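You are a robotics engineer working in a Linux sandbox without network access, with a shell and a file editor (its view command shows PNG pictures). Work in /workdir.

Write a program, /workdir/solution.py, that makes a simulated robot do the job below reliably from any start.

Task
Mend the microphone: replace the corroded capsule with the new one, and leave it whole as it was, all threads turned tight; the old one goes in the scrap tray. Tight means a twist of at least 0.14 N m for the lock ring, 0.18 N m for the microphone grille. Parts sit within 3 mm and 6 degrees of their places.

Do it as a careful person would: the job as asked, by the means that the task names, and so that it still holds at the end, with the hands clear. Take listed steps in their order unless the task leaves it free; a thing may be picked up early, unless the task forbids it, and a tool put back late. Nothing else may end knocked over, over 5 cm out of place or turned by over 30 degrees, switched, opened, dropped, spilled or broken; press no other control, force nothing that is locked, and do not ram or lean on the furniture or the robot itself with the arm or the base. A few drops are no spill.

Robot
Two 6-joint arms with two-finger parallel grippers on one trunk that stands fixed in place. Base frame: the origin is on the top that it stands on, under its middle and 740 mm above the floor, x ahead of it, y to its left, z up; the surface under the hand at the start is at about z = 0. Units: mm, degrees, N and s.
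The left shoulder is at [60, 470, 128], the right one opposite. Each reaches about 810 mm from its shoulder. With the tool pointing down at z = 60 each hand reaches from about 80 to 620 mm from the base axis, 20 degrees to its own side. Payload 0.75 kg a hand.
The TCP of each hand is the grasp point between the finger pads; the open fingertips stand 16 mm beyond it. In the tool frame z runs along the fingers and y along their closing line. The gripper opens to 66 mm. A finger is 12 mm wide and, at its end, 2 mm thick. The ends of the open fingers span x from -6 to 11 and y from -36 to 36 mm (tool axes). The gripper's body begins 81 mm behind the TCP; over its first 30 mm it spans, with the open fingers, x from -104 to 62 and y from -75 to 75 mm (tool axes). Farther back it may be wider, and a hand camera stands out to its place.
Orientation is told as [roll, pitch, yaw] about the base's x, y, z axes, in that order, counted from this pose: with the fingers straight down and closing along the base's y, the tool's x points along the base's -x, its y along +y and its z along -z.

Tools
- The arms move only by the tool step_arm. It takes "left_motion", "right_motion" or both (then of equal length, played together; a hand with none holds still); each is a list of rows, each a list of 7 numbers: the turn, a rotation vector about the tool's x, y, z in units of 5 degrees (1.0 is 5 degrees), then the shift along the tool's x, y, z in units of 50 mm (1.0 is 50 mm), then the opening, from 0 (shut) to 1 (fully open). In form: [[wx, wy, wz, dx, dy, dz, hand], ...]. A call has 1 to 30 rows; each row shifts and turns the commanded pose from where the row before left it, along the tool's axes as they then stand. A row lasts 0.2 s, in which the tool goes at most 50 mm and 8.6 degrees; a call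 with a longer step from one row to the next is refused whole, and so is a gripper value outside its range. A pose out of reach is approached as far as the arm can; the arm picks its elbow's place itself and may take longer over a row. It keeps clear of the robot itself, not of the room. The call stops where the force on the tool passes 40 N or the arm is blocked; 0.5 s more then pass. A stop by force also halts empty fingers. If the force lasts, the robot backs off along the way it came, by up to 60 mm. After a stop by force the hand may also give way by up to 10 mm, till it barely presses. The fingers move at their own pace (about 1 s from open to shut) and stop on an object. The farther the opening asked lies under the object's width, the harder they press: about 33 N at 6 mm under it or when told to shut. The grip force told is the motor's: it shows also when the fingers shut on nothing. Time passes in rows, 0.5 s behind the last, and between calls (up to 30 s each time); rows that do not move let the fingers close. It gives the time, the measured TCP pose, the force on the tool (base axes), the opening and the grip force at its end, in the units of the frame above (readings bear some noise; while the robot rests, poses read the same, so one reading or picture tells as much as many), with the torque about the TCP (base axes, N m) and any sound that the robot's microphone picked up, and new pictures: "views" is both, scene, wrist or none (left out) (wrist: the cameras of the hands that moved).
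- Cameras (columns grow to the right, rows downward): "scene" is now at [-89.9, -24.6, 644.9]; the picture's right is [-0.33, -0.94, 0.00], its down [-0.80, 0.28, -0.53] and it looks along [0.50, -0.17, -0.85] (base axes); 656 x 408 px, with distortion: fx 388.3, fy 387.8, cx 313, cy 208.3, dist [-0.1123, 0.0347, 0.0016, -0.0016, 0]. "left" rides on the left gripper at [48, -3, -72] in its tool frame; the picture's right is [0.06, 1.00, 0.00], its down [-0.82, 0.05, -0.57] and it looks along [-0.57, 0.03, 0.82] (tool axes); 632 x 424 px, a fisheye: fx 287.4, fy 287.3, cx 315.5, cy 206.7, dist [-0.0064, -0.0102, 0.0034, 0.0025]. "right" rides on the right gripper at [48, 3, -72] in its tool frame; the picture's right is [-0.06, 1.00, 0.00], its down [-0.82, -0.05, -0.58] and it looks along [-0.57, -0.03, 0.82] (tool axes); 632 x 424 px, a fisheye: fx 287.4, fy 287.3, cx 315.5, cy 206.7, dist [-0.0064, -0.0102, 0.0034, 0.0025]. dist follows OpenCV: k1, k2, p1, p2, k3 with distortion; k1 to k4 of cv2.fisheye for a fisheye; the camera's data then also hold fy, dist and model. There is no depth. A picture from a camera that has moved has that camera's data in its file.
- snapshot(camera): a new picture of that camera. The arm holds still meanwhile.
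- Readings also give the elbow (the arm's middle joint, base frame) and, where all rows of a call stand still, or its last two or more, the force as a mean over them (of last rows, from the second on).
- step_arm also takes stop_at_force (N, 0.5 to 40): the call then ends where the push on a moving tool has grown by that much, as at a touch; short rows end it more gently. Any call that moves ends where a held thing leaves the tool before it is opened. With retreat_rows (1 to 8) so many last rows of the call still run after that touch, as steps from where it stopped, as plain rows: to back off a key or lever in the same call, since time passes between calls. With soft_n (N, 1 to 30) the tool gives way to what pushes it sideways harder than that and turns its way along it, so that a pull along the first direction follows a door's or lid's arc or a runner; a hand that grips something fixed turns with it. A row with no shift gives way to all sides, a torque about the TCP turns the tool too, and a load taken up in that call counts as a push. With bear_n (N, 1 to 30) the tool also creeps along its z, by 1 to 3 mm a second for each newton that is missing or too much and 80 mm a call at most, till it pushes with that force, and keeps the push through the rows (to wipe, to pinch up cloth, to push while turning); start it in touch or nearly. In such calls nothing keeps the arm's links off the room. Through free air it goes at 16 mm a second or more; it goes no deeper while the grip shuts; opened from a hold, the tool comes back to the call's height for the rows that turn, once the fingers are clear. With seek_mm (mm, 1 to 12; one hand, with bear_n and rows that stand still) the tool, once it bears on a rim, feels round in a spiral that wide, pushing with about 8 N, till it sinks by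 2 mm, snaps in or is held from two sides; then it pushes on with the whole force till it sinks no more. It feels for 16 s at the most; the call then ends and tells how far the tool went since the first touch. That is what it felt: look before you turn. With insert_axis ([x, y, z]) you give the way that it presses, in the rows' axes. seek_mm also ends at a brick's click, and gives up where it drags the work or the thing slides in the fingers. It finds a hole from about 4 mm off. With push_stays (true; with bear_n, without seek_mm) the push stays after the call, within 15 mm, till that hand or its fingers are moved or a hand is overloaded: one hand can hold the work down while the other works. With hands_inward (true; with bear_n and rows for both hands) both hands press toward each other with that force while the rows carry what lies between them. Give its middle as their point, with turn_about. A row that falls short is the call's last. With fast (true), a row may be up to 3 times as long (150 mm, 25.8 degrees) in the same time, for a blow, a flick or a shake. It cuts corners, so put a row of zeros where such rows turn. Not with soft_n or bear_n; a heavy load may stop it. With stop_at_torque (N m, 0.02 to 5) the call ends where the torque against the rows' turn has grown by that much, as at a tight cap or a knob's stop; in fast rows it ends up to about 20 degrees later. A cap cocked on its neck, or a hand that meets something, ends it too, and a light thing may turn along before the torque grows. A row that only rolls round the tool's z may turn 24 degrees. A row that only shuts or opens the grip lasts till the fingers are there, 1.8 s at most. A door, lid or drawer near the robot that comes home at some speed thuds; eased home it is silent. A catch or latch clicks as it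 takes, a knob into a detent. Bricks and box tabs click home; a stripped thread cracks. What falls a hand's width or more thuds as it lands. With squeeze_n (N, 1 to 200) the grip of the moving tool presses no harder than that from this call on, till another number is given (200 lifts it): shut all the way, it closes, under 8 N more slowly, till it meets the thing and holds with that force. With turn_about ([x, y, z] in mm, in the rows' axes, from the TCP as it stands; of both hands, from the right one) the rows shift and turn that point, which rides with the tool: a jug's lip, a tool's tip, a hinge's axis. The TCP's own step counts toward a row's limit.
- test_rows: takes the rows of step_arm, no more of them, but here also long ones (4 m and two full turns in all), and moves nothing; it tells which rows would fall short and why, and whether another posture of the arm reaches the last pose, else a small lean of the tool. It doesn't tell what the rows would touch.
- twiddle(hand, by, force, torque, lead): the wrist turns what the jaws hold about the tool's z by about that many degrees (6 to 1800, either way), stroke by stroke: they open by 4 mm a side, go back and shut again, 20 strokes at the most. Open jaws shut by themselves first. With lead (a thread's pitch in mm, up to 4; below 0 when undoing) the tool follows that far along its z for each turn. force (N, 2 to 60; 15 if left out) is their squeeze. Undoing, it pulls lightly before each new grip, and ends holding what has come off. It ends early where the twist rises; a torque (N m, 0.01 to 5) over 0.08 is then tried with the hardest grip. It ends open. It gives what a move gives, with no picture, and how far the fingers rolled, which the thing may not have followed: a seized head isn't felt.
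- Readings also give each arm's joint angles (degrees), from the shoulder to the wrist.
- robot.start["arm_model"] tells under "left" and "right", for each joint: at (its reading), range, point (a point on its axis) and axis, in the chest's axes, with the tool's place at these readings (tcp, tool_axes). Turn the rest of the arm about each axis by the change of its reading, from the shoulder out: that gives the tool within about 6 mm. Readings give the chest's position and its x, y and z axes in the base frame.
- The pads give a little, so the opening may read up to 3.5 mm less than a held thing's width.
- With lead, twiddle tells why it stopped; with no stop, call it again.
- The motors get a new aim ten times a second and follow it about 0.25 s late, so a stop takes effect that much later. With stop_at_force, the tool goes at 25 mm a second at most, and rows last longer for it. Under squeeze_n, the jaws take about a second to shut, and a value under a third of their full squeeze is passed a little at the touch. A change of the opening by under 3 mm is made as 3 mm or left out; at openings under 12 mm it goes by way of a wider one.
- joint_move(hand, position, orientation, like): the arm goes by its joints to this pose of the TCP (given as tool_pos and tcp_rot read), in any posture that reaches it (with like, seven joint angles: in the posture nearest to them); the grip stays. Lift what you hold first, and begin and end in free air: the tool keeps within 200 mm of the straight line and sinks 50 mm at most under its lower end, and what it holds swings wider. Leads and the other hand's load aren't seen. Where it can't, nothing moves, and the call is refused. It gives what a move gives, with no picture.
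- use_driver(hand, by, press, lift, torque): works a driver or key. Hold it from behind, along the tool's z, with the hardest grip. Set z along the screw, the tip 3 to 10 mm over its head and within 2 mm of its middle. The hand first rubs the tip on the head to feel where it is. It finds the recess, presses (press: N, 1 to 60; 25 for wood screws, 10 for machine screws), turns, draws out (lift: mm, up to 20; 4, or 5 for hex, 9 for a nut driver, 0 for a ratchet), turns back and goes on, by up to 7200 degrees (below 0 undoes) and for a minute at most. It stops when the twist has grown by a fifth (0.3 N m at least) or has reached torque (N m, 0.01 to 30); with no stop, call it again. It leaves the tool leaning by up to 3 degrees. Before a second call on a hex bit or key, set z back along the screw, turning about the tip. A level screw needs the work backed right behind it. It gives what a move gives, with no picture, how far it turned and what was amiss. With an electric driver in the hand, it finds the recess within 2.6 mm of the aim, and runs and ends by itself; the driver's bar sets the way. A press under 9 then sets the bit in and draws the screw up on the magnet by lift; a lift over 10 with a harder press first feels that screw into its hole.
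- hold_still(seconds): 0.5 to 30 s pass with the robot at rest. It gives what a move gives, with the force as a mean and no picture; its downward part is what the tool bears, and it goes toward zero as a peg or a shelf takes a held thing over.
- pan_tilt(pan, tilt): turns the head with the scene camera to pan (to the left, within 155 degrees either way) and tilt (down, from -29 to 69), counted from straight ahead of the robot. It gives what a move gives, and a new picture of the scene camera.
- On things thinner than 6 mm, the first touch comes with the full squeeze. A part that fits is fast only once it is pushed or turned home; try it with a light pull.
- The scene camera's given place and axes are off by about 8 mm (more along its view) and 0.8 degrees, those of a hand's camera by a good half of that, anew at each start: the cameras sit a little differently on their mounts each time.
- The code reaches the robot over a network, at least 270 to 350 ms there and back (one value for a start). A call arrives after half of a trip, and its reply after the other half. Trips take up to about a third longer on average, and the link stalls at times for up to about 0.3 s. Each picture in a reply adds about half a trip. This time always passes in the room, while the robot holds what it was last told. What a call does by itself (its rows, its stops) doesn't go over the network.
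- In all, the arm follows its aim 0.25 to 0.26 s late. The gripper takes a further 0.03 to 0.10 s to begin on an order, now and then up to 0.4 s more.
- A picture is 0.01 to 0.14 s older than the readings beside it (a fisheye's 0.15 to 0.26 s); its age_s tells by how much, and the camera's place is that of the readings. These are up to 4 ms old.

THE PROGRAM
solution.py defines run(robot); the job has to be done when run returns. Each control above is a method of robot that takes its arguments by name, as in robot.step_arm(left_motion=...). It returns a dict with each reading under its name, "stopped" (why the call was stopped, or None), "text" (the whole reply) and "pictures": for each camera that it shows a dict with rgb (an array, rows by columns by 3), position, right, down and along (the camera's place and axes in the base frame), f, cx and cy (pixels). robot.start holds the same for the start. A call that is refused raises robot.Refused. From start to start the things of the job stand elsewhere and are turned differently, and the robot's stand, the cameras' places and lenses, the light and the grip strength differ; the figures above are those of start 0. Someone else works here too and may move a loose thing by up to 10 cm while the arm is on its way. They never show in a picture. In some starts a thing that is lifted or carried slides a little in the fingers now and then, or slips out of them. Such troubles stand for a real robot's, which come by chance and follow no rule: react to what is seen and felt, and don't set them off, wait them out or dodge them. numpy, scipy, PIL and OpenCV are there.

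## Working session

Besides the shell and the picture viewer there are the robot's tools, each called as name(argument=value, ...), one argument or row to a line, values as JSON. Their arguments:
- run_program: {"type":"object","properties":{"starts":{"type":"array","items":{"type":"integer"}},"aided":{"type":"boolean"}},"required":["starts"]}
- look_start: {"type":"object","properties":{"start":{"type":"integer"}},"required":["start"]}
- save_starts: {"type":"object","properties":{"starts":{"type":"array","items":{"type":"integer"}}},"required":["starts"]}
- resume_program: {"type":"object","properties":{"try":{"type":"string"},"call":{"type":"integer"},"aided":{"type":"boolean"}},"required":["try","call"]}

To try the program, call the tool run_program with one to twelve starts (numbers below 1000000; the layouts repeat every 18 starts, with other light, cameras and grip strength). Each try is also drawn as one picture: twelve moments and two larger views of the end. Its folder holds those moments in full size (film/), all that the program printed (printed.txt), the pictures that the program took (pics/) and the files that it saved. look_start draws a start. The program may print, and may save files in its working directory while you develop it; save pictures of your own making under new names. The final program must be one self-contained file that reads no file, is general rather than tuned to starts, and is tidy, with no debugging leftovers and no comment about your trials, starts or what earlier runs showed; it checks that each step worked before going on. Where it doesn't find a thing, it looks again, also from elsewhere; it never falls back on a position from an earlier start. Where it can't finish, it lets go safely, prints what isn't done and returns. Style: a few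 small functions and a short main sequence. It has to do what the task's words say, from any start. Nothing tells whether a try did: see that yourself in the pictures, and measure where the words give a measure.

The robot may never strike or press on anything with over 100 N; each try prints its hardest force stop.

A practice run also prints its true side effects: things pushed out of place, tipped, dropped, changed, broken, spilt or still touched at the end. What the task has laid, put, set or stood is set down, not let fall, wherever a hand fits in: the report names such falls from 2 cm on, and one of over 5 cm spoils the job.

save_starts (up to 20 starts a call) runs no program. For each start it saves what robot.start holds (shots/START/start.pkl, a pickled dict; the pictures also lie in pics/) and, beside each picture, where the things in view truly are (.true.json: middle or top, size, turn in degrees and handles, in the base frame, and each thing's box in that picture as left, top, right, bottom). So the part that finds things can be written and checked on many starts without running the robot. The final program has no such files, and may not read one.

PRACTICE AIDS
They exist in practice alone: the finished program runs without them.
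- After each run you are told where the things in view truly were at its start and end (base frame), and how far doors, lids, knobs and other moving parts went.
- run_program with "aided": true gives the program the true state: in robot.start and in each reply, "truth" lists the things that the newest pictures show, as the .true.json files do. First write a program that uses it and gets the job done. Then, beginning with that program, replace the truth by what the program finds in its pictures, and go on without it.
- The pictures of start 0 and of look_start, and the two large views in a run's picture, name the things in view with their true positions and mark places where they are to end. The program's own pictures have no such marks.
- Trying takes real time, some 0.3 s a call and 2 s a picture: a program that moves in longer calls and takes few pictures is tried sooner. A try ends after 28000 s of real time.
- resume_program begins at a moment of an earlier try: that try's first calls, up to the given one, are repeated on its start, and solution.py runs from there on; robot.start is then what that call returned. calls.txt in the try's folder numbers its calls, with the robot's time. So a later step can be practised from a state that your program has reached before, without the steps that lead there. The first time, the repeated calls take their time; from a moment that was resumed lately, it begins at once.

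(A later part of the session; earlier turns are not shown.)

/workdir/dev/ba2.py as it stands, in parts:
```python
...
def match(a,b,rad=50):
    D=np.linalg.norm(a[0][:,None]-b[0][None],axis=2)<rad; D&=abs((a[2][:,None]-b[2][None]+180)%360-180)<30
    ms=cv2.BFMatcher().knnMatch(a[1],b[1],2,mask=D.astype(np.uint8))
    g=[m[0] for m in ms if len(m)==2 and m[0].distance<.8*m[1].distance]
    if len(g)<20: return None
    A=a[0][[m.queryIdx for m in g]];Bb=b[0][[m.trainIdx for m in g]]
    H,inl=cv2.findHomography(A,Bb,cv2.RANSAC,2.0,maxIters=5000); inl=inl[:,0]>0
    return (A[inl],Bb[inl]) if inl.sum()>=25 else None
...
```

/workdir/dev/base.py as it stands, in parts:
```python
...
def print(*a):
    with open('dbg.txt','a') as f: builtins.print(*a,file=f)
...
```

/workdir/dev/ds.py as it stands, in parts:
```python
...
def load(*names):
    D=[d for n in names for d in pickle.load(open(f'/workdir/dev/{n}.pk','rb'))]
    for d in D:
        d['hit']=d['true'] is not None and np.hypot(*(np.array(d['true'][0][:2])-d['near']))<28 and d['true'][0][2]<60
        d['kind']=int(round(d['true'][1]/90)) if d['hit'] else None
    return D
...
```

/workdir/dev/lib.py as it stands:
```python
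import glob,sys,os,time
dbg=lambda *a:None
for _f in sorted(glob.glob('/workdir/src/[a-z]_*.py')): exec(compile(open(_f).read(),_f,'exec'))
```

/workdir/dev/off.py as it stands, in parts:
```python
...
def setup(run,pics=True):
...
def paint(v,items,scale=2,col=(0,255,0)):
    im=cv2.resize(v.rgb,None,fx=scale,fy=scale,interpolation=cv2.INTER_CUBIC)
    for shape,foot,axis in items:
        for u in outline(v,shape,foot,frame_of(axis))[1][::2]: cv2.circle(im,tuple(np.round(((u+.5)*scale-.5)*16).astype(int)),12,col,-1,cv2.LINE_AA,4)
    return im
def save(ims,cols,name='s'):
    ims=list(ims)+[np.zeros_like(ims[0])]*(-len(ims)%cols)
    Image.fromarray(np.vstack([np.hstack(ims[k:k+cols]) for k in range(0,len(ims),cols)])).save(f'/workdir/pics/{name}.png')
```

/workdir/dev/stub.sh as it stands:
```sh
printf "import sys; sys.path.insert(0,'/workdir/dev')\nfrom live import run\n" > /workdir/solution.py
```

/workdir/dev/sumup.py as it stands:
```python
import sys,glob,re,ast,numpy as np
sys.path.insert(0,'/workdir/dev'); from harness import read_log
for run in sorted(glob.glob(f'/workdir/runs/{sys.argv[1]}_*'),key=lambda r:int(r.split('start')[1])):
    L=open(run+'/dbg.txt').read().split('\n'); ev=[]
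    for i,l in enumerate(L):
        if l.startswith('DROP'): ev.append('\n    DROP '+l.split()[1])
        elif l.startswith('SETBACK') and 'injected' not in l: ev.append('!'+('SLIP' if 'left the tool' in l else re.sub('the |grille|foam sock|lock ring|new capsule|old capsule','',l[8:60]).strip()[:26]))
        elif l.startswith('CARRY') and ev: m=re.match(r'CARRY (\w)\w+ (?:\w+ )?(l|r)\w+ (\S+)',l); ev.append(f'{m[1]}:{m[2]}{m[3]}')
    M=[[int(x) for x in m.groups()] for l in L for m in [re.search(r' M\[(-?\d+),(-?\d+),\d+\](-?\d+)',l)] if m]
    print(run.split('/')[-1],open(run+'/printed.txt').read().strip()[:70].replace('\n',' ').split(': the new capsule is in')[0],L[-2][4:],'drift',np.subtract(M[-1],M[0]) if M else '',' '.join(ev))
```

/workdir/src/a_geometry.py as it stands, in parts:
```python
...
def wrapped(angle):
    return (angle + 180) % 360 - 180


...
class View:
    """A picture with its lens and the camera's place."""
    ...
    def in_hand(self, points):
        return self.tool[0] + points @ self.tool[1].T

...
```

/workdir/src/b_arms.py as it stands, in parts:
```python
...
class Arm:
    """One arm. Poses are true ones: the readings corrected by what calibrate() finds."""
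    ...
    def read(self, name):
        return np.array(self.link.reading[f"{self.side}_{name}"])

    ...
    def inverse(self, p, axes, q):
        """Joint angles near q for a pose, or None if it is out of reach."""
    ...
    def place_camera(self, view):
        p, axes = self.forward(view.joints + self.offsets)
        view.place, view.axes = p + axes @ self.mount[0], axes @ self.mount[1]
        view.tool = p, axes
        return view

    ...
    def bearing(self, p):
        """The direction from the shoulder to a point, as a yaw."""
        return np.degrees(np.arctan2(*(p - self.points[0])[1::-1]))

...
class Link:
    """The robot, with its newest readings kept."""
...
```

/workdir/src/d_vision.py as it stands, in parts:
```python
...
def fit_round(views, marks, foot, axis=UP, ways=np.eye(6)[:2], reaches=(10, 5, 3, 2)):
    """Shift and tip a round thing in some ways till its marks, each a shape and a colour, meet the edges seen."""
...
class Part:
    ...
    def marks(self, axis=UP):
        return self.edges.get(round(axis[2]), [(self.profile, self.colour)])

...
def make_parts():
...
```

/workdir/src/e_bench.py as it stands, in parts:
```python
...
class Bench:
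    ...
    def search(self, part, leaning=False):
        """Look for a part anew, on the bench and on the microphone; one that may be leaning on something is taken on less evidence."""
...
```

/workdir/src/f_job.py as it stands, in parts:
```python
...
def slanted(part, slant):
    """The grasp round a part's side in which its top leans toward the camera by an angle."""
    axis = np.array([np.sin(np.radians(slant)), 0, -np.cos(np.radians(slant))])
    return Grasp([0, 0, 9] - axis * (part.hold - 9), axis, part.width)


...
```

View /workdir/runs/055_start3009/film.png

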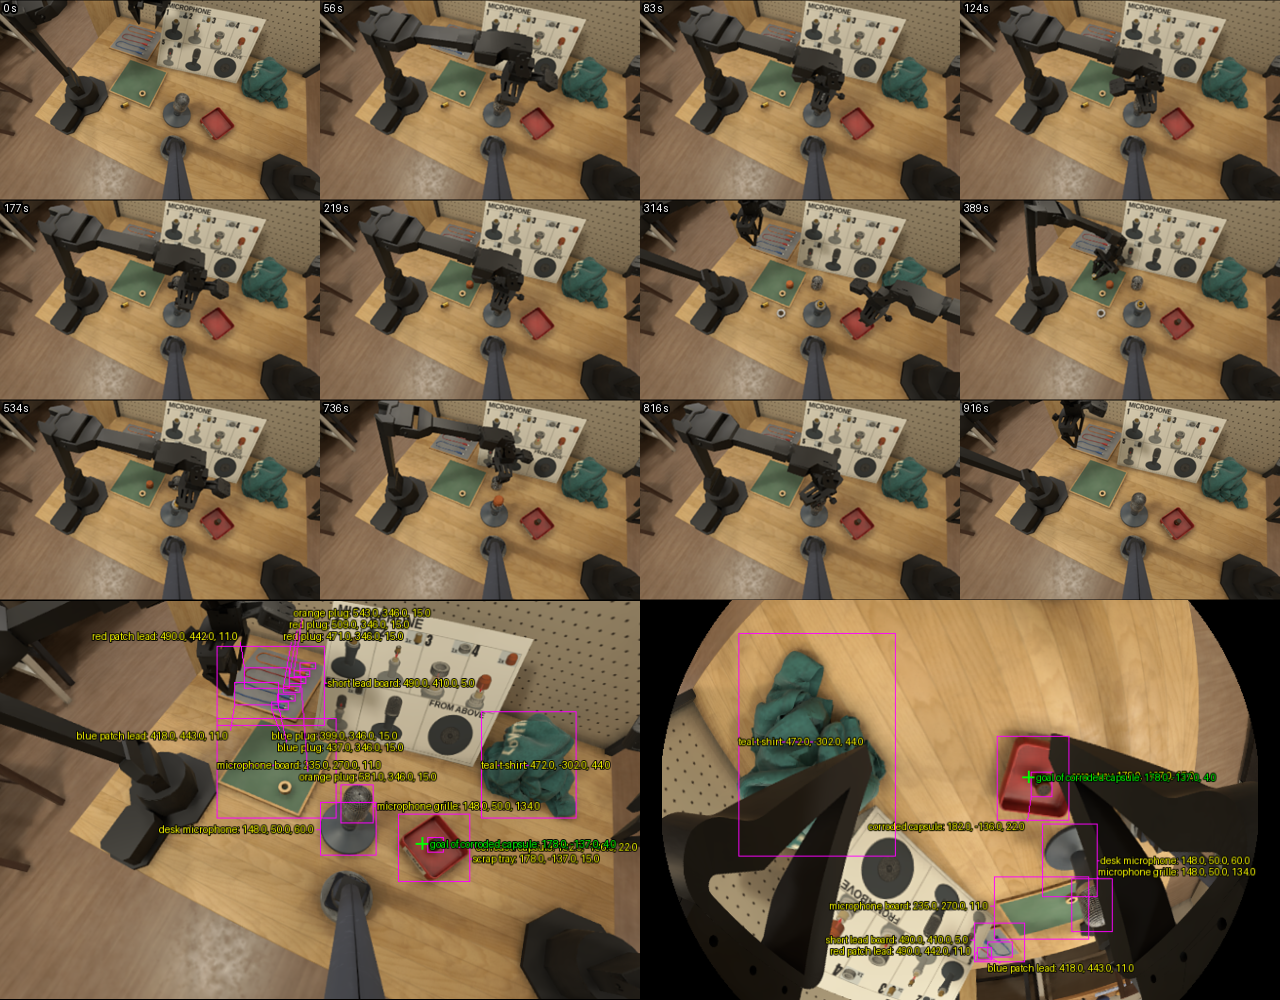

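```bash
cd /workdir; ls runs/055_start3009/pics | head -70 | tr '\n' ' '; ls runs/055_start3009/pics | wc -l; cat runs/055_start3009/pics/027_left.json | head -c 700; cat dev/sheet.py
```

```text
000_left.json 000_left.png 000_right.json 000_right.png 000_scene.json 000_scene.png 002_left.json 002_left.png 002_right.json 002_right.png 005_left.json 005_left.png 005_right.json 005_right.png 008_left.json 008_left.png 008_right.json 008_right.png 010_left.json 010_left.png 010_right.json 010_right.png 013_left.json 013_left.png 013_right.json 013_right.png 015_left.json 015_left.png 015_right.json 015_right.png 018_left.json 018_left.png 018_right.json 018_right.png 020_left.json 020_left.png 020_right.json 020_right.png 023_left.json 023_left.png 023_right.json 023_right.png 027_left.json 027_left.png 036_left.json 036_left.png 052_left.json 052_left.png 065_left.json 065_left.png 073_left.json 073_left.png 082_left.json 082_left.png 092_left.json 092_left.png 100_left.json 100_left.png 105_left.json 105_left.png 119_left.json 119_left.png 127_left.json 127_left.png 132_left.json 132_left.png 138_left.json 138_left.png 149_left.json 149_left.png 176
{"position": [137.2, 76.3, 268.9], "right": [0.9774, 0.2024, 0.0598], "down": [0.1291, -0.7973, 0.5896], "along": [0.167, -0.5686, -0.8054], "f": 287.4, "cx": 315.5, "cy": 206.7, "fy": 287.3, "dist": [-0.0064, -0.0102, 0.0034, 0.0025], "model": "fisheye", "age_s": 0.182}import sys
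from PIL import Image, ImageDraw
def sheet(files,out,cols=2,scale=1.0,crop=None):
    ims=[]
    for f in files:
        im=Image.open(f).convert('RGB')
        if crop: im=im.crop(crop)
        im=im.resize((int(im.width*scale),int(im.height*scale)),Image.LANCZOS)
        ImageDraw.Draw(im).text((3,3),'/'.join(f.split('/')[-3:]).replace('/pics',''),fill=(255,255,0))
        ims.append(im)
    w=max(i.width for i in ims);h=max(i.height for i in ims)
    S=Image.new('RGB',(w*cols,h*((len(ims)+cols-1)//cols)))
    for k,i in enumerate(ims): S.paste(i,(w*(k%cols),h*(k//cols)))
    S.save(out)
if __name__=='__main__':
    import argparse
    a=argparse.ArgumentParser();a.add_argument('files',nargs='+');a.add_argument('-c',type=int,default=2);a.add_argument('-s',type=float,default=1);a.add_argument('-o',default='/workdir/pics/s.png');a.add_argument('-k',default=None)
    a=a.parse_args()
    sheet(a.files,a.o,a.c,a.s,tuple(map(int,a.k.split(','))) if a.k else None)
```

```bash
cd /workdir; python dev/sheet.py $(ls runs/055_start3009/pics/*.png | awk -F/ '{split($4,a,"_"); if (a[1]+0>=330) print}' | head -36) -c 6 -s 0.42
```

```text
(no output)
```

View /workdir/pics/s.png

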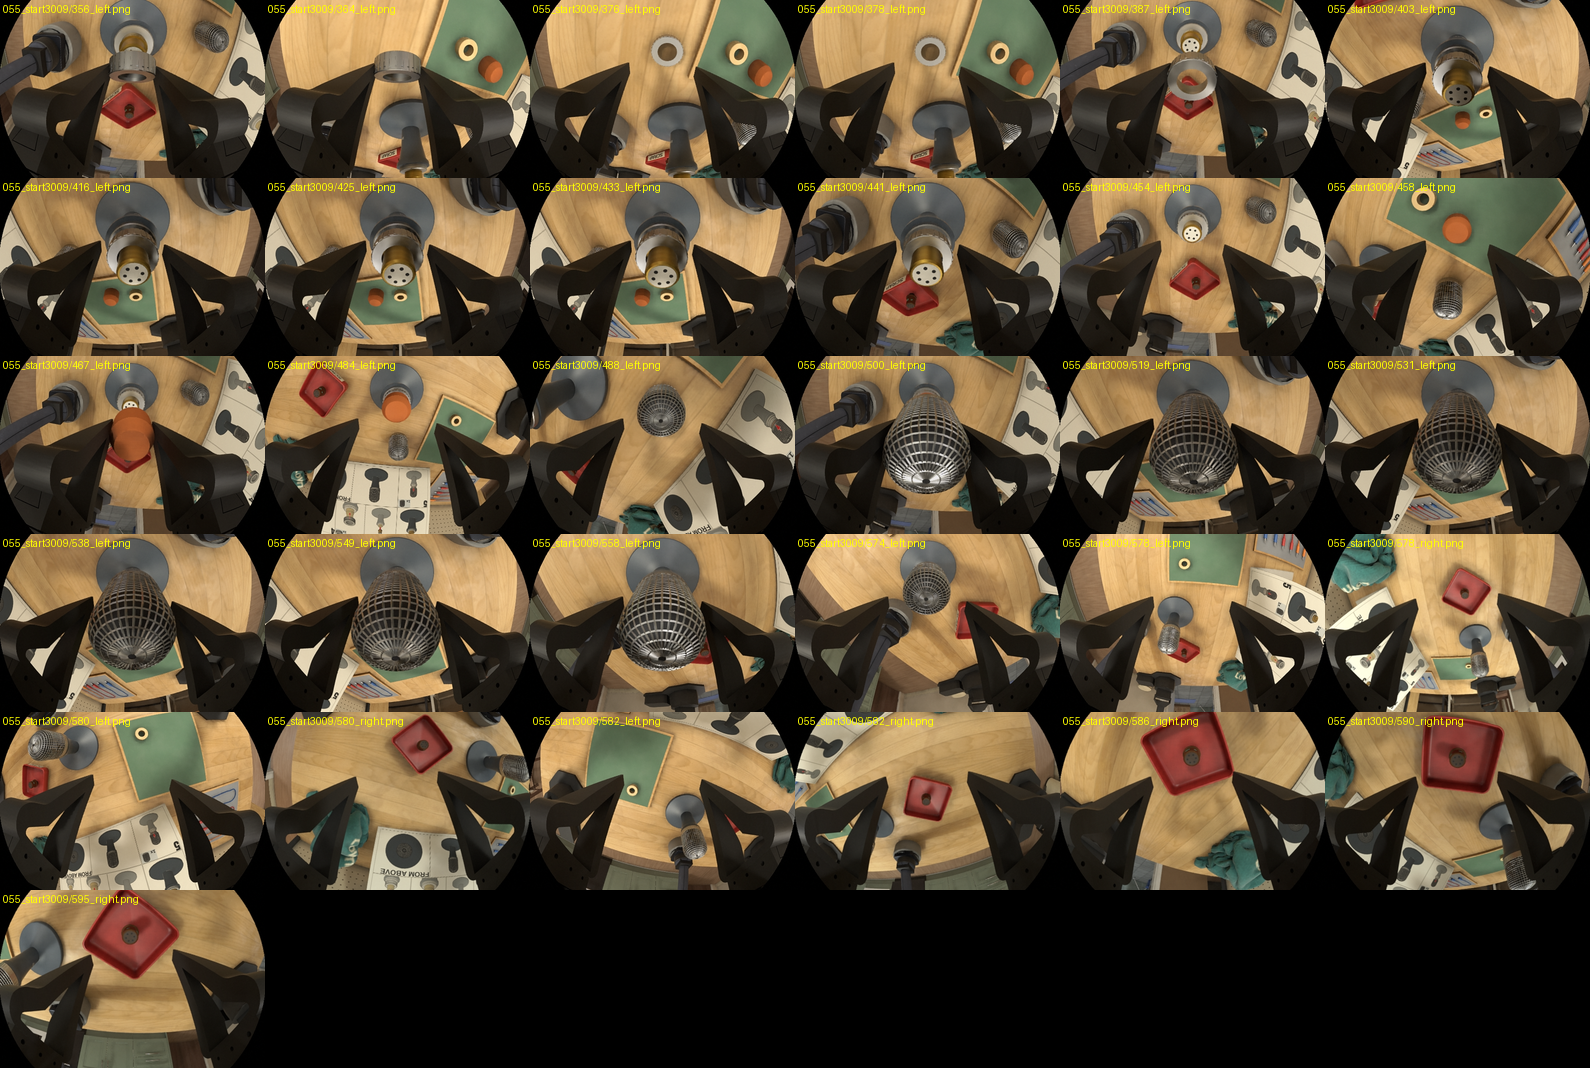

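```bash
cd /workdir; python dev/sheet.py $(ls runs/055_start3009/pics/*.png | awk -F/ '{split($4,a,"_"); if (a[1]+0>=280 && a[1]+0<=364) print}' | tail -9) -c 3 -s 0.7; awk 'NR>1{d=$2-p; printf "%s:%.1f ",$1,d} {p=$2}' runs/055_start3009/calls.txt | tr ' ' '\n' | sed -n 265,335p | tr '\n' ' '
```

```text
266:1.0 267:1.1 268:1.0 269:1.4 270:1.0 271:1.1 272:1.0 273:1.1 274:1.0 275:1.0 276:1.1 277:1.1 278:1.2 279:1.0 280:1.1 281:1.1 282:1.0 283:1.0 284:1.1 285:1.0 286:1.2 287:1.1 288:1.0 289:1.2 290:1.1 291:1.0 292:1.1 293:1.0 294:1.2 295:1.3 296:1.0 297:1.1 298:1.2 299:1.2 300:1.1 301:1.0 302:1.2 303:1.0 304:1.0 305:1.1 306:1.0 307:1.0 308:1.1 309:1.2 310:1.0 311:1.1 312:1.1 313:1.2 314:1.1 315:1.0 316:1.5 317:1.0 318:1.1 319:1.1 320:1.9 321:2.0 322:1.0 323:1.8 324:1.1 325:1.0 326:1.0 327:1.1 328:1.3 329:1.1 330:1.4 331:1.2 332:1.1 333:1.4 334:1.0 335:1.5 336:1.0 
```

View /workdir/pics/s.png

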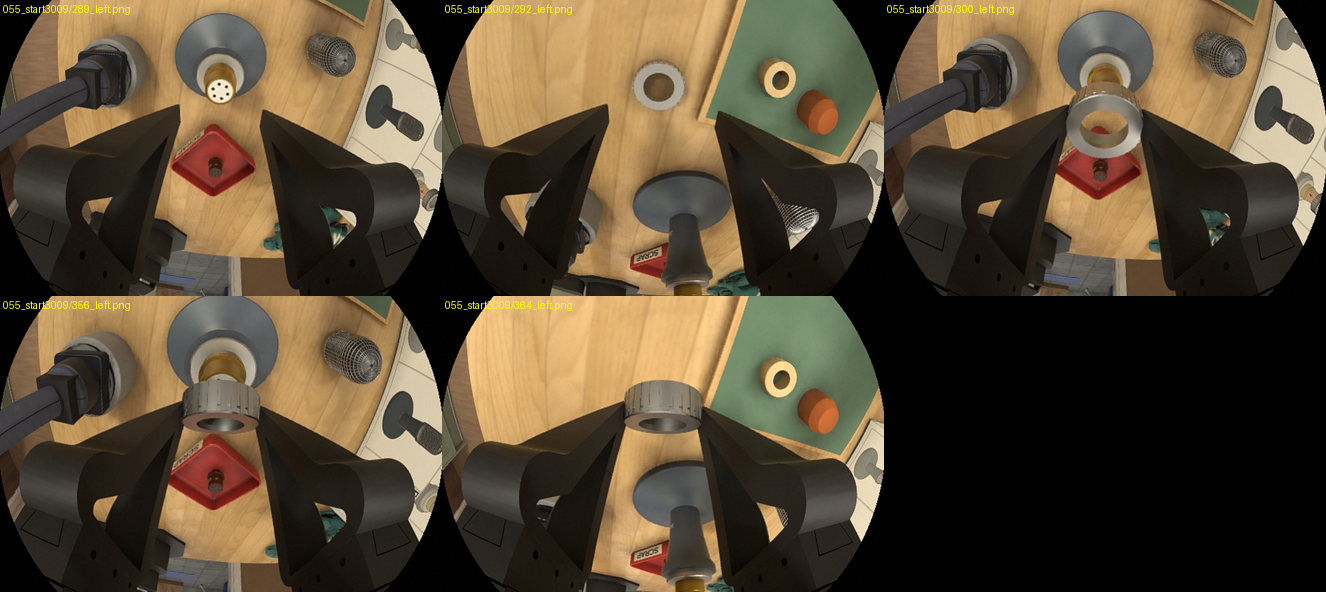

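```bash
cd /workdir; sh dev/stub.sh
```

```text
(no output)
```

run_program(
  starts=[3009,3004,3006,3000],
  aided=true,
)

```text
start 3009: the program ran to its end; ended at 974 s after 541 calls; force stops 0; side effects: none; picture: runs/056_start3009/film.png
truly, at the start (base frame, mm): desk microphone middle [151.0, 39.0, 60.0], turned -67.0 degrees; new capsule middle [90.0, 269.0, 13.0], turned 51.0 degrees; microphone grille middle [151.0, 39.0, 134.0], turned -67.0 degrees; scrap tray top [178.0, -137.0, 4.0], turned -123.0 degrees; blue plug middle [399.0, 346.0, 15.0], turned 49.0 degrees; microphone board middle [235.0, 270.0, 11.0], turned -90.0 degrees; blue plug middle [437.0, 346.0, 15.0], turned 42.0 degrees; red plug middle [471.0, 346.0, 15.0], turned 42.0 degrees; microphone leaflet middle [493.0, 40.0, 133.0], turned -81.0 degrees; red plug middle [509.0, 346.0, 15.0], turned 76.0 degrees; blue patch lead middle [418.0, 443.0, 11.0]; orange plug middle [543.0, 346.0, 15.0], turned 54.0 degrees; short lead board middle [490.0, 410.0, 5.0], turned -90.0 degrees; red patch lead middle [490.0, 442.0, 11.0]; teal t-shirt middle [472.0, -302.0, 44.0], its own corners (two of the hem, then the upper outer ends) [[378.0, -310.0, 4.0], [482.0, -283.0, 2.0], [391.0, -431.0, 12.0], [403.0, -243.0, 1.0]], the middle of its top edge [582.0, -334.0, 4.0], 12% lying open; orange plug middle [581.0, 346.0, 15.0], turned 153.0 degrees
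truly, at the end (base frame, mm): desk microphone middle [150.0, 38.0, 60.0], turned -67.0 degrees; microphone grille middle [150.0, 38.0, 134.0], turned -7.0 degrees; corroded capsule middle [181.0, -136.0, 22.0], turned -77.0 degrees; scrap tray top [178.0, -136.0, 4.0], turned -123.0 degrees; microphone board middle [235.0, 270.0, 11.0], turned -90.0 degrees; blue plug middle [399.0, 346.0, 15.0], turned 49.0 degrees; blue plug middle [437.0, 346.0, 15.0], turned 42.0 degrees; scrap tray middle [178.0, -136.0, 15.0], turned -123.0 degrees; blue patch lead middle [418.0, 443.0, 11.0]; teal t-shirt middle [472.0, -302.0, 44.0], its own corners (two of the hem, then the upper outer ends) [[378.0, -310.0, 4.0], [482.0, -283.0, 2.0], [391.0, -431.0, 12.0], [403.0, -243.0, 1.0]], the middle of its top edge [582.0, -334.0, 4.0], 12% lying open; red plug middle [471.0, 346.0, 15.0], turned 42.0 degrees; red plug middle [509.0, 346.0, 15.0], turned 76.0 degrees; short lead board middle [490.0, 410.0, 5.0], turned -90.0 degrees; red patch lead middle [490.0, 442.0, 11.0]; orange plug middle [543.0, 346.0, 15.0], turned 54.0 degrees; orange plug middle [581.0, 346.0, 15.0], turned 153.0 degrees
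Done: the new capsule is in, both threads are tight and the old capsule is in the scrap tray.

start 3004: the program ran to its end; ended at 742 s after 431 calls; force stops 0; side effects: none; picture: runs/056_start3004/film.png
truly, at the start (base frame, mm): desk microphone middle [247.0, 35.0, 60.0], turned -56.0 degrees; new capsule middle [102.0, 155.0, 18.0], turned 80.0 degrees; microphone grille middle [247.0, 35.0, 134.0], turned -56.0 degrees; scrap tray top [228.0, -154.0, 4.0], turned -88.0 degrees; microphone board middle [235.0, 270.0, 11.0], turned -90.0 degrees; microphone leaflet middle [473.0, 37.0, 133.0], turned -86.0 degrees; scrap tray middle [228.0, -154.0, 15.0], turned -88.0 degrees; blue plug middle [399.0, 346.0, 15.0], turned 49.0 degrees; blue plug middle [437.0, 346.0, 15.0], turned 42.0 degrees; red plug middle [471.0, 346.0, 15.0], turned 42.0 degrees; red plug middle [509.0, 346.0, 15.0], turned 76.0 degrees; blue patch lead middle [418.0, 443.0, 11.0]; teal t-shirt middle [472.0, -302.0, 44.0], its own corners (two of the hem, then the upper outer ends) [[378.0, -310.0, 4.0], [482.0, -284.0, 2.0], [391.0, -431.0, 12.0], [403.0, -243.0, 1.0]], the middle of its top edge [582.0, -334.0, 4.0], 12% lying open; orange plug middle [543.0, 346.0, 15.0], turned 54.0 degrees; short lead board middle [490.0, 410.0, 5.0], turned -90.0 degrees; red patch lead middle [490.0, 442.0, 11.0]
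truly, at the end (base frame, mm): desk microphone middle [247.0, 35.0, 60.0], turned -56.0 degrees; microphone grille middle [247.0, 35.0, 134.0], turned -13.0 degrees; corroded capsule middle [225.0, -150.0, 22.0], turned -66.0 degrees; scrap tray top [228.0, -154.0, 4.0], turned -88.0 degrees; microphone board middle [235.0, 270.0, 11.0], turned -90.0 degrees; blue plug middle [399.0, 346.0, 15.0], turned 49.0 degrees; scrap tray middle [228.0, -154.0, 15.0], turned -88.0 degrees; blue plug middle [437.0, 346.0, 15.0], turned 42.0 degrees; teal t-shirt middle [472.0, -302.0, 44.0], its own corners (two of the hem, then the upper outer ends) [[378.0, -310.0, 4.0], [482.0, -284.0, 2.0], [391.0, -431.0, 12.0], [403.0, -243.0, 1.0]], the middle of its top edge [582.0, -334.0, 4.0], 12% lying open; blue patch lead middle [418.0, 443.0, 11.0]; red plug middle [471.0, 346.0, 15.0], turned 42.0 degrees; red plug middle [509.0, 346.0, 15.0], turned 76.0 degrees; short lead board middle [490.0, 410.0, 5.0], turned -90.0 degrees; red patch lead middle [490.0, 442.0, 11.0]; orange plug middle [543.0, 346.0, 15.0], turned 54.0 degrees; microphone leaflet middle [473.0, 37.0, 133.0], turned -86.0 degrees
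Done: the new capsule is in, both threads are tight and the old capsule is in the scrap tray.

start 3006: the program ran to its end; ended at 796 s after 473 calls; force stops 0; side effects: none; picture: runs/056_start3006/film.png
truly, at the start (base frame, mm): desk microphone middle [275.0, -6.0, 60.0], turned -74.0 degrees; new capsule middle [91.0, 113.0, 18.0], turned -179.0 degrees; microphone grille middle [275.0, -6.0, 134.0], turned -74.0 degrees; scrap tray top [227.0, -196.0, 4.0], turned -104.0 degrees; scrap tray middle [227.0, -196.0, 15.0], turned -104.0 degrees; microphone leaflet middle [497.0, -13.0, 133.0], turned -95.0 degrees; microphone board middle [235.0, 220.0, 11.0], turned -90.0 degrees; teal t-shirt middle [472.0, -352.0, 44.0], its own corners (two of the hem, then the upper outer ends) [[378.0, -360.0, 4.0], [482.0, -334.0, 2.0], [391.0, -481.0, 12.0], [403.0, -293.0, 1.0]], the middle of its top edge [582.0, -384.0, 4.0], 12% lying open; blue plug middle [399.0, 296.0, 15.0], turned 49.0 degrees; blue plug middle [437.0, 296.0, 15.0], turned 42.0 degrees; red plug middle [471.0, 296.0, 15.0], turned 42.0 degrees; red plug middle [509.0, 296.0, 15.0], turned 76.0 degrees; orange plug middle [543.0, 296.0, 15.0], turned 54.0 degrees; blue patch lead middle [418.0, 393.0, 11.0]; short lead board middle [490.0, 360.0, 5.0], turned -90.0 degrees
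truly, at the end (base frame, mm): desk microphone middle [267.0, -7.0, 60.0], turned -66.0 degrees; microphone grille middle [267.0, -7.0, 134.0], turned -37.0 degrees; corroded capsule middle [226.0, -193.0, 22.0], turned -76.0 degrees; scrap tray top [227.0, -196.0, 4.0], turned -104.0 degrees; microphone board middle [235.0, 220.0, 11.0], turned -90.0 degrees; scrap tray middle [227.0, -196.0, 15.0], turned -104.0 degrees; blue plug middle [399.0, 296.0, 15.0], turned 49.0 degrees; blue patch lead middle [418.0, 393.0, 11.0]; blue plug middle [437.0, 296.0, 15.0], turned 42.0 degrees; teal t-shirt middle [472.0, -352.0, 44.0], its own corners (two of the hem, then the upper outer ends) [[378.0, -360.0, 4.0], [482.0, -334.0, 2.0], [391.0, -481.0, 12.0], [403.0, -293.0, 1.0]], the middle of its top edge [582.0, -384.0, 4.0], 12% lying open; red plug middle [471.0, 296.0, 15.0], turned 42.0 degrees; red patch lead middle [490.0, 392.0, 11.0]; short lead board middle [490.0, 360.0, 5.0], turned -90.0 degrees; red plug middle [509.0, 296.0, 15.0], turned 76.0 degrees; orange plug middle [543.0, 296.0, 15.0], turned 54.0 degrees; orange patch lead middle [562.0, 393.0, 11.0]
Done: the new capsule is in, both threads are tight and the old capsule is in the scrap tray.

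start 3000: the program ran to its end; ended at 851 s after 496 calls; force stops 0; side effects: none; picture: runs/056_start3000/film.png
truly, at the start (base frame, mm): desk microphone middle [180.0, 2.0, 60.0], turned -73.0 degrees; new capsule middle [141.0, 154.0, 12.0], turned 63.0 degrees; microphone grille middle [180.0, 2.0, 134.0], turned -73.0 degrees; scrap tray top [266.0, -177.0, 4.0], turned -75.0 degrees; scrap tray middle [266.0, -177.0, 15.0], turned -75.0 degrees; microphone board middle [285.0, 220.0, 11.0], turned -90.0 degrees; microphone leaflet middle [552.0, 1.0, 133.0], turned -93.0 degrees; blue plug middle [449.0, 296.0, 15.0], turned 49.0 degrees; blue plug middle [487.0, 296.0, 15.0], turned 42.0 degrees; red plug middle [521.0, 296.0, 15.0], turned 42.0 degrees; teal t-shirt middle [522.0, -352.0, 44.0], its own corners (two of the hem, then the upper outer ends) [[428.0, -360.0, 4.0], [532.0, -334.0, 2.0], [441.0, -481.0, 12.0], [453.0, -293.0, 1.0]], the middle of its top edge [632.0, -384.0, 4.0], 12% lying open; red plug middle [559.0, 296.0, 15.0], turned 76.0 degrees; blue patch lead middle [468.0, 393.0, 11.0]
truly, at the end (base frame, mm): desk microphone middle [180.0, 2.0, 60.0], turned -73.0 degrees; microphone grille middle [180.0, 2.0, 134.0], turned -41.0 degrees; corroded capsule middle [269.0, -175.0, 22.0], turned -94.0 degrees; scrap tray top [266.0, -177.0, 4.0], turned -75.0 degrees; microphone board middle [285.0, 220.0, 11.0], turned -90.0 degrees; scrap tray middle [266.0, -177.0, 15.0], turned -75.0 degrees; blue plug middle [449.0, 296.0, 15.0], turned 49.0 degrees; blue patch lead middle [468.0, 393.0, 11.0]; blue plug middle [487.0, 296.0, 15.0], turned 42.0 degrees; teal t-shirt middle [522.0, -352.0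, 44.0], its own corners (two of the hem, then the upper outer ends) [[428.0, -360.0, 4.0], [532.0, -334.0, 2.0], [441.0, -481.0, 12.0], [453.0, -293.0, 1.0]], the middle of its top edge [632.0, -384.0, 4.0], 12% lying open; red plug middle [521.0, 296.0, 15.0], turned 42.0 degrees; red patch lead middle [540.0, 392.0, 11.0]; short lead board middle [540.0, 360.0, 5.0], turned -90.0 degrees; red plug middle [559.0, 296.0, 15.0], turned 76.0 degrees; orange plug middle [593.0, 296.0, 15.0], turned 54.0 degrees
Done: the new capsule is in, both threads are tight and the old capsule is in the scrap tray.
```

```bash
cd /workdir; python dev/sumup.py 056; cat > dev/offpics.py <<'E'
from off import *
import json,lib
def view_of(arm,nominal,path):
    pic=json.load(open(path[:-3]+'json')); pic['rgb']=np.array(Image.open(path).convert('RGB')); v=View(pic)
    axes=v.axes@nominal[1].T; p=v.place-axes@nominal[0]
    keep=arm.offsets; arm.offsets=np.zeros(6); b=arm.bearing(p); tw=wrapped(np.degrees(np.arctan2(-axes[0,1],axes[1,1]))-b)
    v.joints=arm.inverse(p,axes,np.array([-arm.sign*b,10,65,0,105,arm.sign*tw])); arm.offsets=keep; v.arm=arm
    return arm.place_camera(v)
def nominal_of(log,side):
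    class Rb: start=fat(log[0][2])
    return Arm(Link(Rb),side).mount
E
cd dev; python - <<'E'
from offpics import *
lib.dbg=print
log,arms,views=setup('056_start3009',()); arm=arms[0]; nom=nominal_of(log,'left')
ring=make_parts()[2]; ims=[]
for n in (300,356,387):
    v=view_of(arm,nom,f'/workdir/runs/055_start3009/pics/{n}_left.png'); p,axes=v.tool; g=slanted(ring,0)
    ways=np.r_[np.c_[axes.T,np.zeros((3,3))],[[0,0,0,*axes[:,1]]]]
    q,foot,axis=fit_round([v],ring.marks(),v.in_hand(g.foot),axes@g.axis,ways,(12,6,3,2))
    print(n,p,q,axes.T@(foot-p)-g.foot,axes.T@axis)
    ims.append(paint(v,[(m[0],foot,axis) for m in ring.marks()],3)[300:800,650:1250])
save(ims,3)
E
grep -h "in hand lock" ../runs/05[046]_*/dbg.txt | cut -c1-120 | awk '{print $5,$0}' | sort -n | head -12 | cut -d' ' -f2-
```

```text
056_start3000 Done calls 496 sim 850.8 cpu 30 drift [0 0 0] !SLIP n:l0 l:l0 f:l0 g:l0
056_start3004 Done calls 431 sim 741.8 cpu 30 drift [0 0 0] 
056_start3006 Done calls 473 sim 795.5 cpu 27 drift [-8 -1  8] !hand met something on its  g:r0 f:r0 l:r0 o:r0 n:l-15 l:r0 f:r0 g:r0
056_start3009 Done calls 541 sim 973.7 cpu 35 drift [-1 -1  0] !isn't on microphone f:r-30 g:l0 !SLIP g:l0
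calibration 0.16617003158982124 7468 [(array([-1.5, -0.1, -0.4,  2.9,  1.5,  0.3]), array([ 48.4,  -1.1, -72.1])), (array([ 1.2,  0.1,  0.1, -2.6, -1.9,  1.2]), array([ 43.6,   2.6, -69.8]))]
300 [149.96  35.41 196.07] 0.8 [-1.01  1.11  6.83] [-0.09 -0.   -1.  ]
356 [149.    34.33 160.1 ] 0.275 [-3.    0.78  9.94] [-0.23 -0.   -0.97]
387 [150.77  35.8  195.88] 0.8666666666666667 [-1.15  1.11 -0.2 ] [-0.03  0.   -1.  ]
   in hand lock ring 0.58 shift [-1.24  0.26 -0.31] pitch -4.3 ('true-tcp', array([ 2.08, -2.49, -9.63]), 0)
   in hand lock ring 0.65 shift [-0.51  1.18 -2.54] pitch -2.8 ('true-tcp', array([ 1.65, -1.6 , -8.11]), 0)
   in hand lock ring 0.65 shift [-1.29  1.17  0.62] pitch -0.7 ('true-tcp', array([  0.78,   1.39, -12.57]), 2)
   in hand lock ring 0.66 shift [-0.99  1.22  1.13] pitch -2.8 ('true-tcp', array([  0.36,  -0.48, -12.15]), 0)
   in hand lock ring 0.67 shift [-0.09  1.15 -0.42] pitch -2.4 ('true-tcp', array([ 0.1 ,  0.29, -7.84]), 1)
   in hand lock ring 0.68 shift [-1.61  0.97  0.31] pitch -3.3 ('true-tcp', array([ 0.94,  0.52, -9.83]), 0)
   in hand lock ring 0.78 shift [-0.02  0.53  0.06] pitch 0.3 ('true-tcp', array([  1.19,   1.04, -10.38]), 1)
   in hand lock ring 0.78 shift [-0.65  0.48 -2.18] pitch 0.2 ('true-tcp', array([ 4.32, -0.6 , -9.45]), 0)
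   in hand lock ring 0.78 shift [-0.75  0.52  0.52] pitch -1.0 ('true-tcp', array([ -1.77,  -1.77, -11.  ]), 1)
   in hand lock ring 0.8 shift [-0.5  -0.12  1.34] pitch -0.3 ('true-tcp', array([ -5.85,   1.08, -11.31]), 0)
   in hand lock ring 0.82 shift [-0.37  0.61 -2.04] pitch 0.5 ('true-tcp', array([ 0.8 ,  0.92, -9.12]), 0)
   in hand lock ring 0.82 shift [-0.66  0.52 -1.42] pitch -0.9 ('true-tcp', array([ 6.33,  0.48, -9.05]), 0)
```

View /workdir/pics/s.png

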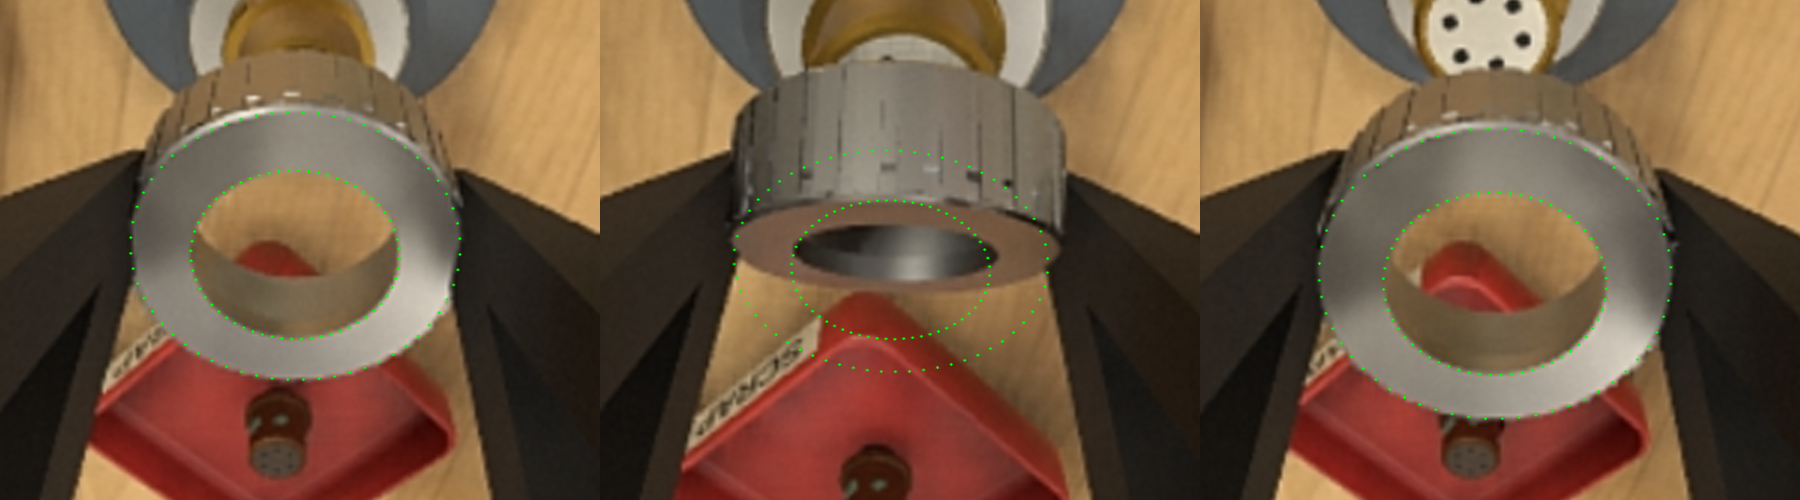

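```bash
cd /workdir; python - <<'E'
import glob,re,collections
rows=[]
for f in sorted(glob.glob('runs/04[0-9]_*/dbg.txt')+glob.glob('runs/05[046]_*/dbg.txt')):
    cur=None
    L=open(f).read().split('\n')
    if any(l.startswith('BIAS') for l in L): continue
    for l in L:
        if l.startswith('CARRY'):
            m=re.match(r'CARRY (grille|foam sock|lock ring|old capsule|new capsule) (\w+) (\S+).*-> \[\s*(\S+)\s+(\S+)\s+(\S+)\s*\]',l)
            cur=dict(run=f.split('/')[1],part=m[1],slant=m[3],mic=float(m[6])>90,low=[],hand=None); rows.append(cur)
        elif cur and 'in hand' in l and not cur['hand']: cur['hand']=l[l.index('in hand')+8:l.index('(') if '(' in l else None].strip()
        elif cur and ' lowered ' in l: cur['low'].append(float(l.split()[2]))
c=collections.Counter((r['part'],r['mic'],min(len(r['low']),3)) for r in rows if r['low'])
for k in sorted(c): print(k,c[k])
for r in rows:
    if len(r['low'])>1 and r['mic']: print(r['run'],r['slant'],r['hand'],r['low'])
print()
for r in rows:
    if r['part']=='lock ring' and r['hand'] and r['mic']:
        z=float(re.search(r'\[(.*)\]',r['hand'])[1].split()[2])
        if abs(z)>3.5: print(r['run'],r['slant'],r['hand'],r['low'])
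E
```

```text
('foam sock', False, 1) 31
('grille', False, 1) 33
('grille', True, 1) 21
('lock ring', False, 1) 33
('lock ring', True, 1) 21
('new capsule', False, 1) 10
('new capsule', True, 1) 22
('new capsule', True, 2) 1
('new capsule', True, 3) 2
('old capsule', False, 1) 33
('old capsule', False, 3) 1
050_start2011 0 new capsule 0.52 shift [-10.2    4.79  94.32] pitch 44.3 [19.0, 7.5, 7.0, 5.9]
056_start3000 0 new capsule 0.87 shift [ 1.48  1.7  -0.79] pitch 1.0 [10.0, 9.3, 1.8]
056_start3009 0 new capsule 0.97 shift [-2.07  1.25  2.92] pitch -0.7 [11.5, 1.8]
```

```bash
cd /workdir; python - <<'E'
import glob,re,collections,numpy as np
D=collections.defaultdict(list)
for f in sorted(glob.glob('runs/0[345][0-9]_*/dbg.txt')):
    cur=None
    for l in open(f):
        if l.startswith('CARRY'):
            m=re.match(r'CARRY (grille|foam sock|lock ring|old capsule|new capsule) (\w+) (\S+).*-> \[\s*(\S+)\s+(\S+)\s+(\S+)\s*\]',l)
            cur=m and dict(part=m[1],slant=m[3],mic=float(m[6])>90)
        elif cur and 'in hand' in l and 'true-tcp' in l and cur['slant']=='0':
            m=re.search(r'(\d\.\d+) shift \[(.*?)\] pitch (\S+) .*array\(\[(.*?)\]\), (\d+)',l)
            if m: D[cur['part']].append((f.split('/')[1],cur['mic'],float(m[1]),[float(x) for x in m[2].split()],float(m[3]),[float(x) for x in m[4].split(',')],int(m[5])))
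            cur=None
for k,v in D.items():
    z=np.array([r[5][2] for r in v]); med=np.median(z); fz=np.array([r[3][2] for r in v]); fx=np.array([r[3][0] for r in v])
    print(k,len(v),'true z med',med,'mad',np.median(abs(z-med)).round(1),'| fit z',np.percentile(fz,[2,10,50,90,98]).round(1),'fit x',np.percentile(fx,[2,10,50,90,98]).round(1))
    for r in v:
        if (abs(r[5][2]-med)>4.5 or r[6]>5) and abs(r[5][2])<40: print('    ',r)
E
```

```text
grille 131 true z med -0.36 mad 1.4 | fit z [-4.  -1.6  0.3  3.5  5.3] fit x [-3.9 -2.7 -0.6  1.2  1.8]
     ('034_start12', False, 0.22, [0.15, -0.62, -4.02], -2.9, [-4.3, -7.55, 3.39], 180)
     ('035_start18', False, 0.42, [-0.94, -0.12, -4.09], 2.2, [3.05, -0.6, 4.68], 0)
     ('035_start33', False, 0.22, [2.15, 0.78, 3.28], 6.7, [0.63, 1.47, -13.33], 10)
     ('038_start40', True, 0.15, [-4.16, 0.6, -5.86], -12.0, [5.03, -3.96, -32.84], 0)
     ('038_start40', False, 0.18, [-6.63, 0.91, 5.61], 0.9, [5.06, -4.04, -32.56], 0)
     ('045_start2003', False, 0.47, [-0.74, 0.02, 3.53], -3.9, [6.65, -1.06, -8.38], 10)
     ('054_start2005', False, 0.4, [0.94, 1.04, 10.66], 6.3, [-1.44, -3.26, -10.82], 8)
foam sock 145 true z med -9.21 mad 1.1 | fit z [-0.8  0.1  1.6  6.4 10.3] fit x [-5.1 -3.1 -1.2 -0.2  1.8]
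     ('034_start5', False, 0.37, [1.5, 0.27, -13.95], -13.6, [6.32, 2.38, 2.94], 13)
     ('035_start20', True, 0.28, [-2.62, -0.14, -2.89], -4.3, [2.13, 2.17, -2.16], 117)
     ('037_start1002', False, 0.82, [-0.66, 1.1, 1.7], -0.2, [1.15, -0.67, -14.07], 1)
     ('038_start52', True, 0.72, [4.69, 0.52, -0.54], 16.2, [-1.84, -1.02, -7.63], 23)
     ('050_start2011', True, 0.93, [-1.0, 0.26, 3.9], 4.4, [-0.91, -10.85, -14.13], 0)
     ('050_start2017', True, 0.37, [4.01, -2.56, 6.27], 26.9, [5.73, -4.75, -19.41], 14)
lock ring 129 true z med -10.67 mad 1.0 | fit z [-3.1 -1.5  0.1  1.9  4.5] fit x [-2.7 -1.6 -0.7  0.2  0.8]
     ('033_start10', False, 0.63, [0.35, 0.77, 4.66], -0.7, [-8.31, 0.16, -15.75], 2)
     ('033_start6', False, 0.85, [-1.5, -0.02, 5.3], -1.4, [3.05, 1.08, -15.39], 1)
     ('034_start1', False, 0.78, [-3.28, 1.51, 2.6], -0.3, [-67.62, -161.24, 27.08], 0)
     ('034_start1', False, 0.81, [-2.33, 1.11, 0.16], 0.1, [-67.97, -155.66, 24.99], 0)
     ('034_start1', False, 0.62, [0.36, 1.0, 0.08], -2.3, [-68.15, -158.95, 23.99], 0)
     ('034_start1', False, 0.79, [0.16, 0.97, -0.32], 0.3, [-69.44, -157.95, 27.05], 0)
     ('034_start1', False, 0.8, [1.43, 1.0, -0.39], 0.6, [-67.05, -159.25, 24.27], 0)
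     ('034_start1', False, 0.82, [0.07, 1.02, 0.1], 0.2, [-68.65, -157.76, 26.08], 0)
     ('034_start1', False, 0.81, [-0.11, 0.97, -0.22], -0.0, [-68.93, -159.55, 24.7], 0)
     ('034_start1', False, 0.61, [-0.19, 1.02, 0.24], -2.5, [-68.43, -160.44, 23.03], 0)
     ('034_start1', False, 0.64, [-0.25, 0.97, -0.16], -2.7, [-75.27, -161.61, 28.45], 0)
     ('034_start1', False, 0.81, [0.26, 0.97, -0.46], 0.2, [-73.19, -160.92, 28.45], 0)
     ('034_start1', False, 0.82, [-0.18, 0.97, 0.04], 0.0, [-72.98, -161.72, 26.98], 0)
     ('034_start1', False, 0.84, [-0.07, 0.96, 0.17], -0.3, [-77.61, -167.47, 25.78], 0)
     ('034_start1', False, 0.64, [-0.0, 1.03, -0.2], -2.4, [-75.43, -165.88, 24.99], 0)
     ('034_start3', False, 0.42, [4.69, 2.56, -5.83], 4.9, [-2.57, 1.87, -9.46], 180)
     ('038_start46', False, 0.77, [-0.79, 0.73, 9.86], -0.2, [-7.37, -0.67, -20.68], 3)
old capsule 65 true z med -18.62 mad 0.9 | fit z [-9.2 -8.1 -5.9 -1.8  1.6] fit x [-3.5  0.2  5.2  8.8 10.3]
     ('033_start6', False, 0.52, [7.94, 0.77, -3.41], 6.0, [2.9, -0.19, -25.29], 0)
     ('035_start20', False, 0.61, [9.98, -0.02, -8.38], 8.5, [0.72, 0.84, -23.23], 1)
     ('049_start2009', False, 0.58, [3.48, 1.06, 0.76], -0.5, [-1.97, 0.2, -23.96], 1)
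new capsule 52 true z med -18.22 mad 1.1 | fit z [-3.7 -2.5  0.7  2.9  4.6] fit x [-4.5 -2.1 -0.5  2.7  3.6]
     ('035_start20', True, 0.96, [1.0, 1.07, 4.42], 2.1, [1.29, 0.42, -23.41], 1)
     ('050_start2011', True, 0.52, [-10.2, 4.79, 94.32], 44.3, [0.81, -3.51, -32.99], 2)
```

```bash
cd /workdir; cat > dev/inhand.py <<'E'
import glob,re,collections,numpy as np,sys
D=collections.defaultdict(list)
for f in sorted(glob.glob('/workdir/runs/03[5-9]_*/dbg.txt')+glob.glob('/workdir/runs/0[4-9][0-9]_*/dbg.txt')):
    cur=None
    for l in open(f):
        if l.startswith('CARRY'):
            m=re.match(r'CARRY (grille|foam sock|lock ring|old capsule|new capsule) (\w+) (\S+).*-> \[\s*(\S+)\s+(\S+)\s+(\S+)\s*\]',l)
            cur=m and dict(part=m[1],slant=m[3],mic=float(m[6])>90)
        elif cur and 'in hand' in l and 'true-tcp' in l and cur['mic']:
            m=re.search(r'(\d\.\d+) shift \[(.*?)\] pitch (\S+) .*array\(\[(.*?)\]\), (\d+)',l)
            if m: D[cur['part']].append((f.split('/')[3],cur['slant'],float(m[1]),[float(x) for x in m[2].split()],float(m[3]),float(m[4].split(',')[2]),int(m[5])))
            cur=None
for k,v in D.items():
    q=np.array([r[2] for r in v]); n=np.array([np.linalg.norm(r[3]) for r in v]); p=np.abs([r[4] for r in v])
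    print(k,len(v),'q',np.percentile(q,[2,10,50]).round(2),'shift',np.percentile(n,[50,90,98]).round(1),'pitch',np.percentile(p,[50,90,98]).round(1))
    for r,a,b,c in zip(v,q,n,p):
        if a<np.percentile(q,4) or b>np.percentile(n,92) or c>np.percentile(p,95): print('    ',r)
E
python dev/inhand.py
```

```text
new capsule 49 q [0.6  0.67 0.87] shift [ 2.7  6.3 12.8] pitch [1.  3.4 8.7]
     ('038_start52', '0', 0.84, [6.95, 0.58, -5.3], 7.2, -17.97, 1)
     ('049_start2002', '-15', 0.81, [5.62, 0.49, -7.44], 1.8, -18.83, 1)
     ('050_start2011', '0', 0.52, [-10.2, 4.79, 94.32], 44.3, -32.99, 2)
     ('050_start2014', '0', 0.93, [-4.42, 0.4, 3.46], -4.2, -19.61, 1)
     ('050_start2016', '-15', 0.6, [1.01, 1.01, -0.81], -1.0, -18.19, 1)
     ('054_start2002', '-15', 0.77, [5.28, 0.51, -6.62], 1.9, -19.88, 1)
lock ring 42 q [0.66 0.68 0.85] shift [1.2 2.3 3.2] pitch [0.4 2.7 3.4]
     ('037_start1002', '0', 0.65, [-0.97, 1.12, 1.15], -2.9, -9.78, 0)
     ('038_start38', '0', 0.88, [-1.45, 1.53, 2.03], -0.8, -12.53, 0)
     ('038_start46', '0', 0.85, [-3.13, 1.12, 1.7], -0.2, -12.33, 1)
     ('040_start2000', '0', 0.71, [-2.78, 0.67, 1.16], -3.7, -12.23, 0)
     ('054_start2000', '0', 0.68, [-1.61, 0.97, 0.31], -3.3, -9.83, 0)
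     ('056_start3004', '0', 0.85, [-2.6, 0.73, 0.04], -0.0, -9.85, 0)
foam sock 53 q [0.32 0.4  0.51] shift [ 5.2  9.5 12.2] pitch [ 6.1 13.8 23. ]
     ('035_start20', '0', 0.28, [-2.62, -0.14, -2.89], -4.3, -2.16, 117)
     ('037_start1019', '0', 0.42, [-4.97, 0.35, 9.49], 6.1, -9.48, 1)
     ('038_start38', '0', 0.32, [-3.39, 1.61, 9.29], 8.7, -9.52, 1)
     ('038_start52', '0', 0.72, [4.69, 0.52, -0.54], 16.2, -7.63, 23)
     ('040_start2000', '0', 0.48, [-6.26, 1.48, 12.76], 11.4, -8.64, 0)
     ('050_start2010', '0', 0.32, [-4.67, 1.39, 10.25], 8.6, -7.79, 1)
     ('050_start2016', '-30', 0.46, [-6.24, -0.0, 3.72], -23.3, -7.62, 1)
     ('050_start2017', '0', 0.37, [4.01, -2.56, 6.27], 26.9, -19.41, 14)
     ('056_start3009', '0', 0.35, [-7.29, 1.72, 9.63], 12.1, -7.71, 1)
grille 41 q [0.25 0.32 0.41] shift [1.7 3.1 7.5] pitch [1.9 4.1 9.6]
     ('037_start1008', '0', 0.33, [0.46, 0.43, 8.43], 9.0, -4.72, 2)
     ('037_start1014', '0', 0.27, [-1.83, -0.12, -0.58], -1.9, -0.68, 1)
     ('038_start40', '0', 0.15, [-4.16, 0.6, -5.86], -12.0, -32.84, 0)
     ('038_start46', '0', 0.33, [0.57, 0.87, 3.0], -0.4, -2.25, 2)
     ('050_start2016', '0', 0.4, [-2.75, 0.67, 1.35], 1.3, 0.69, 0)
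```

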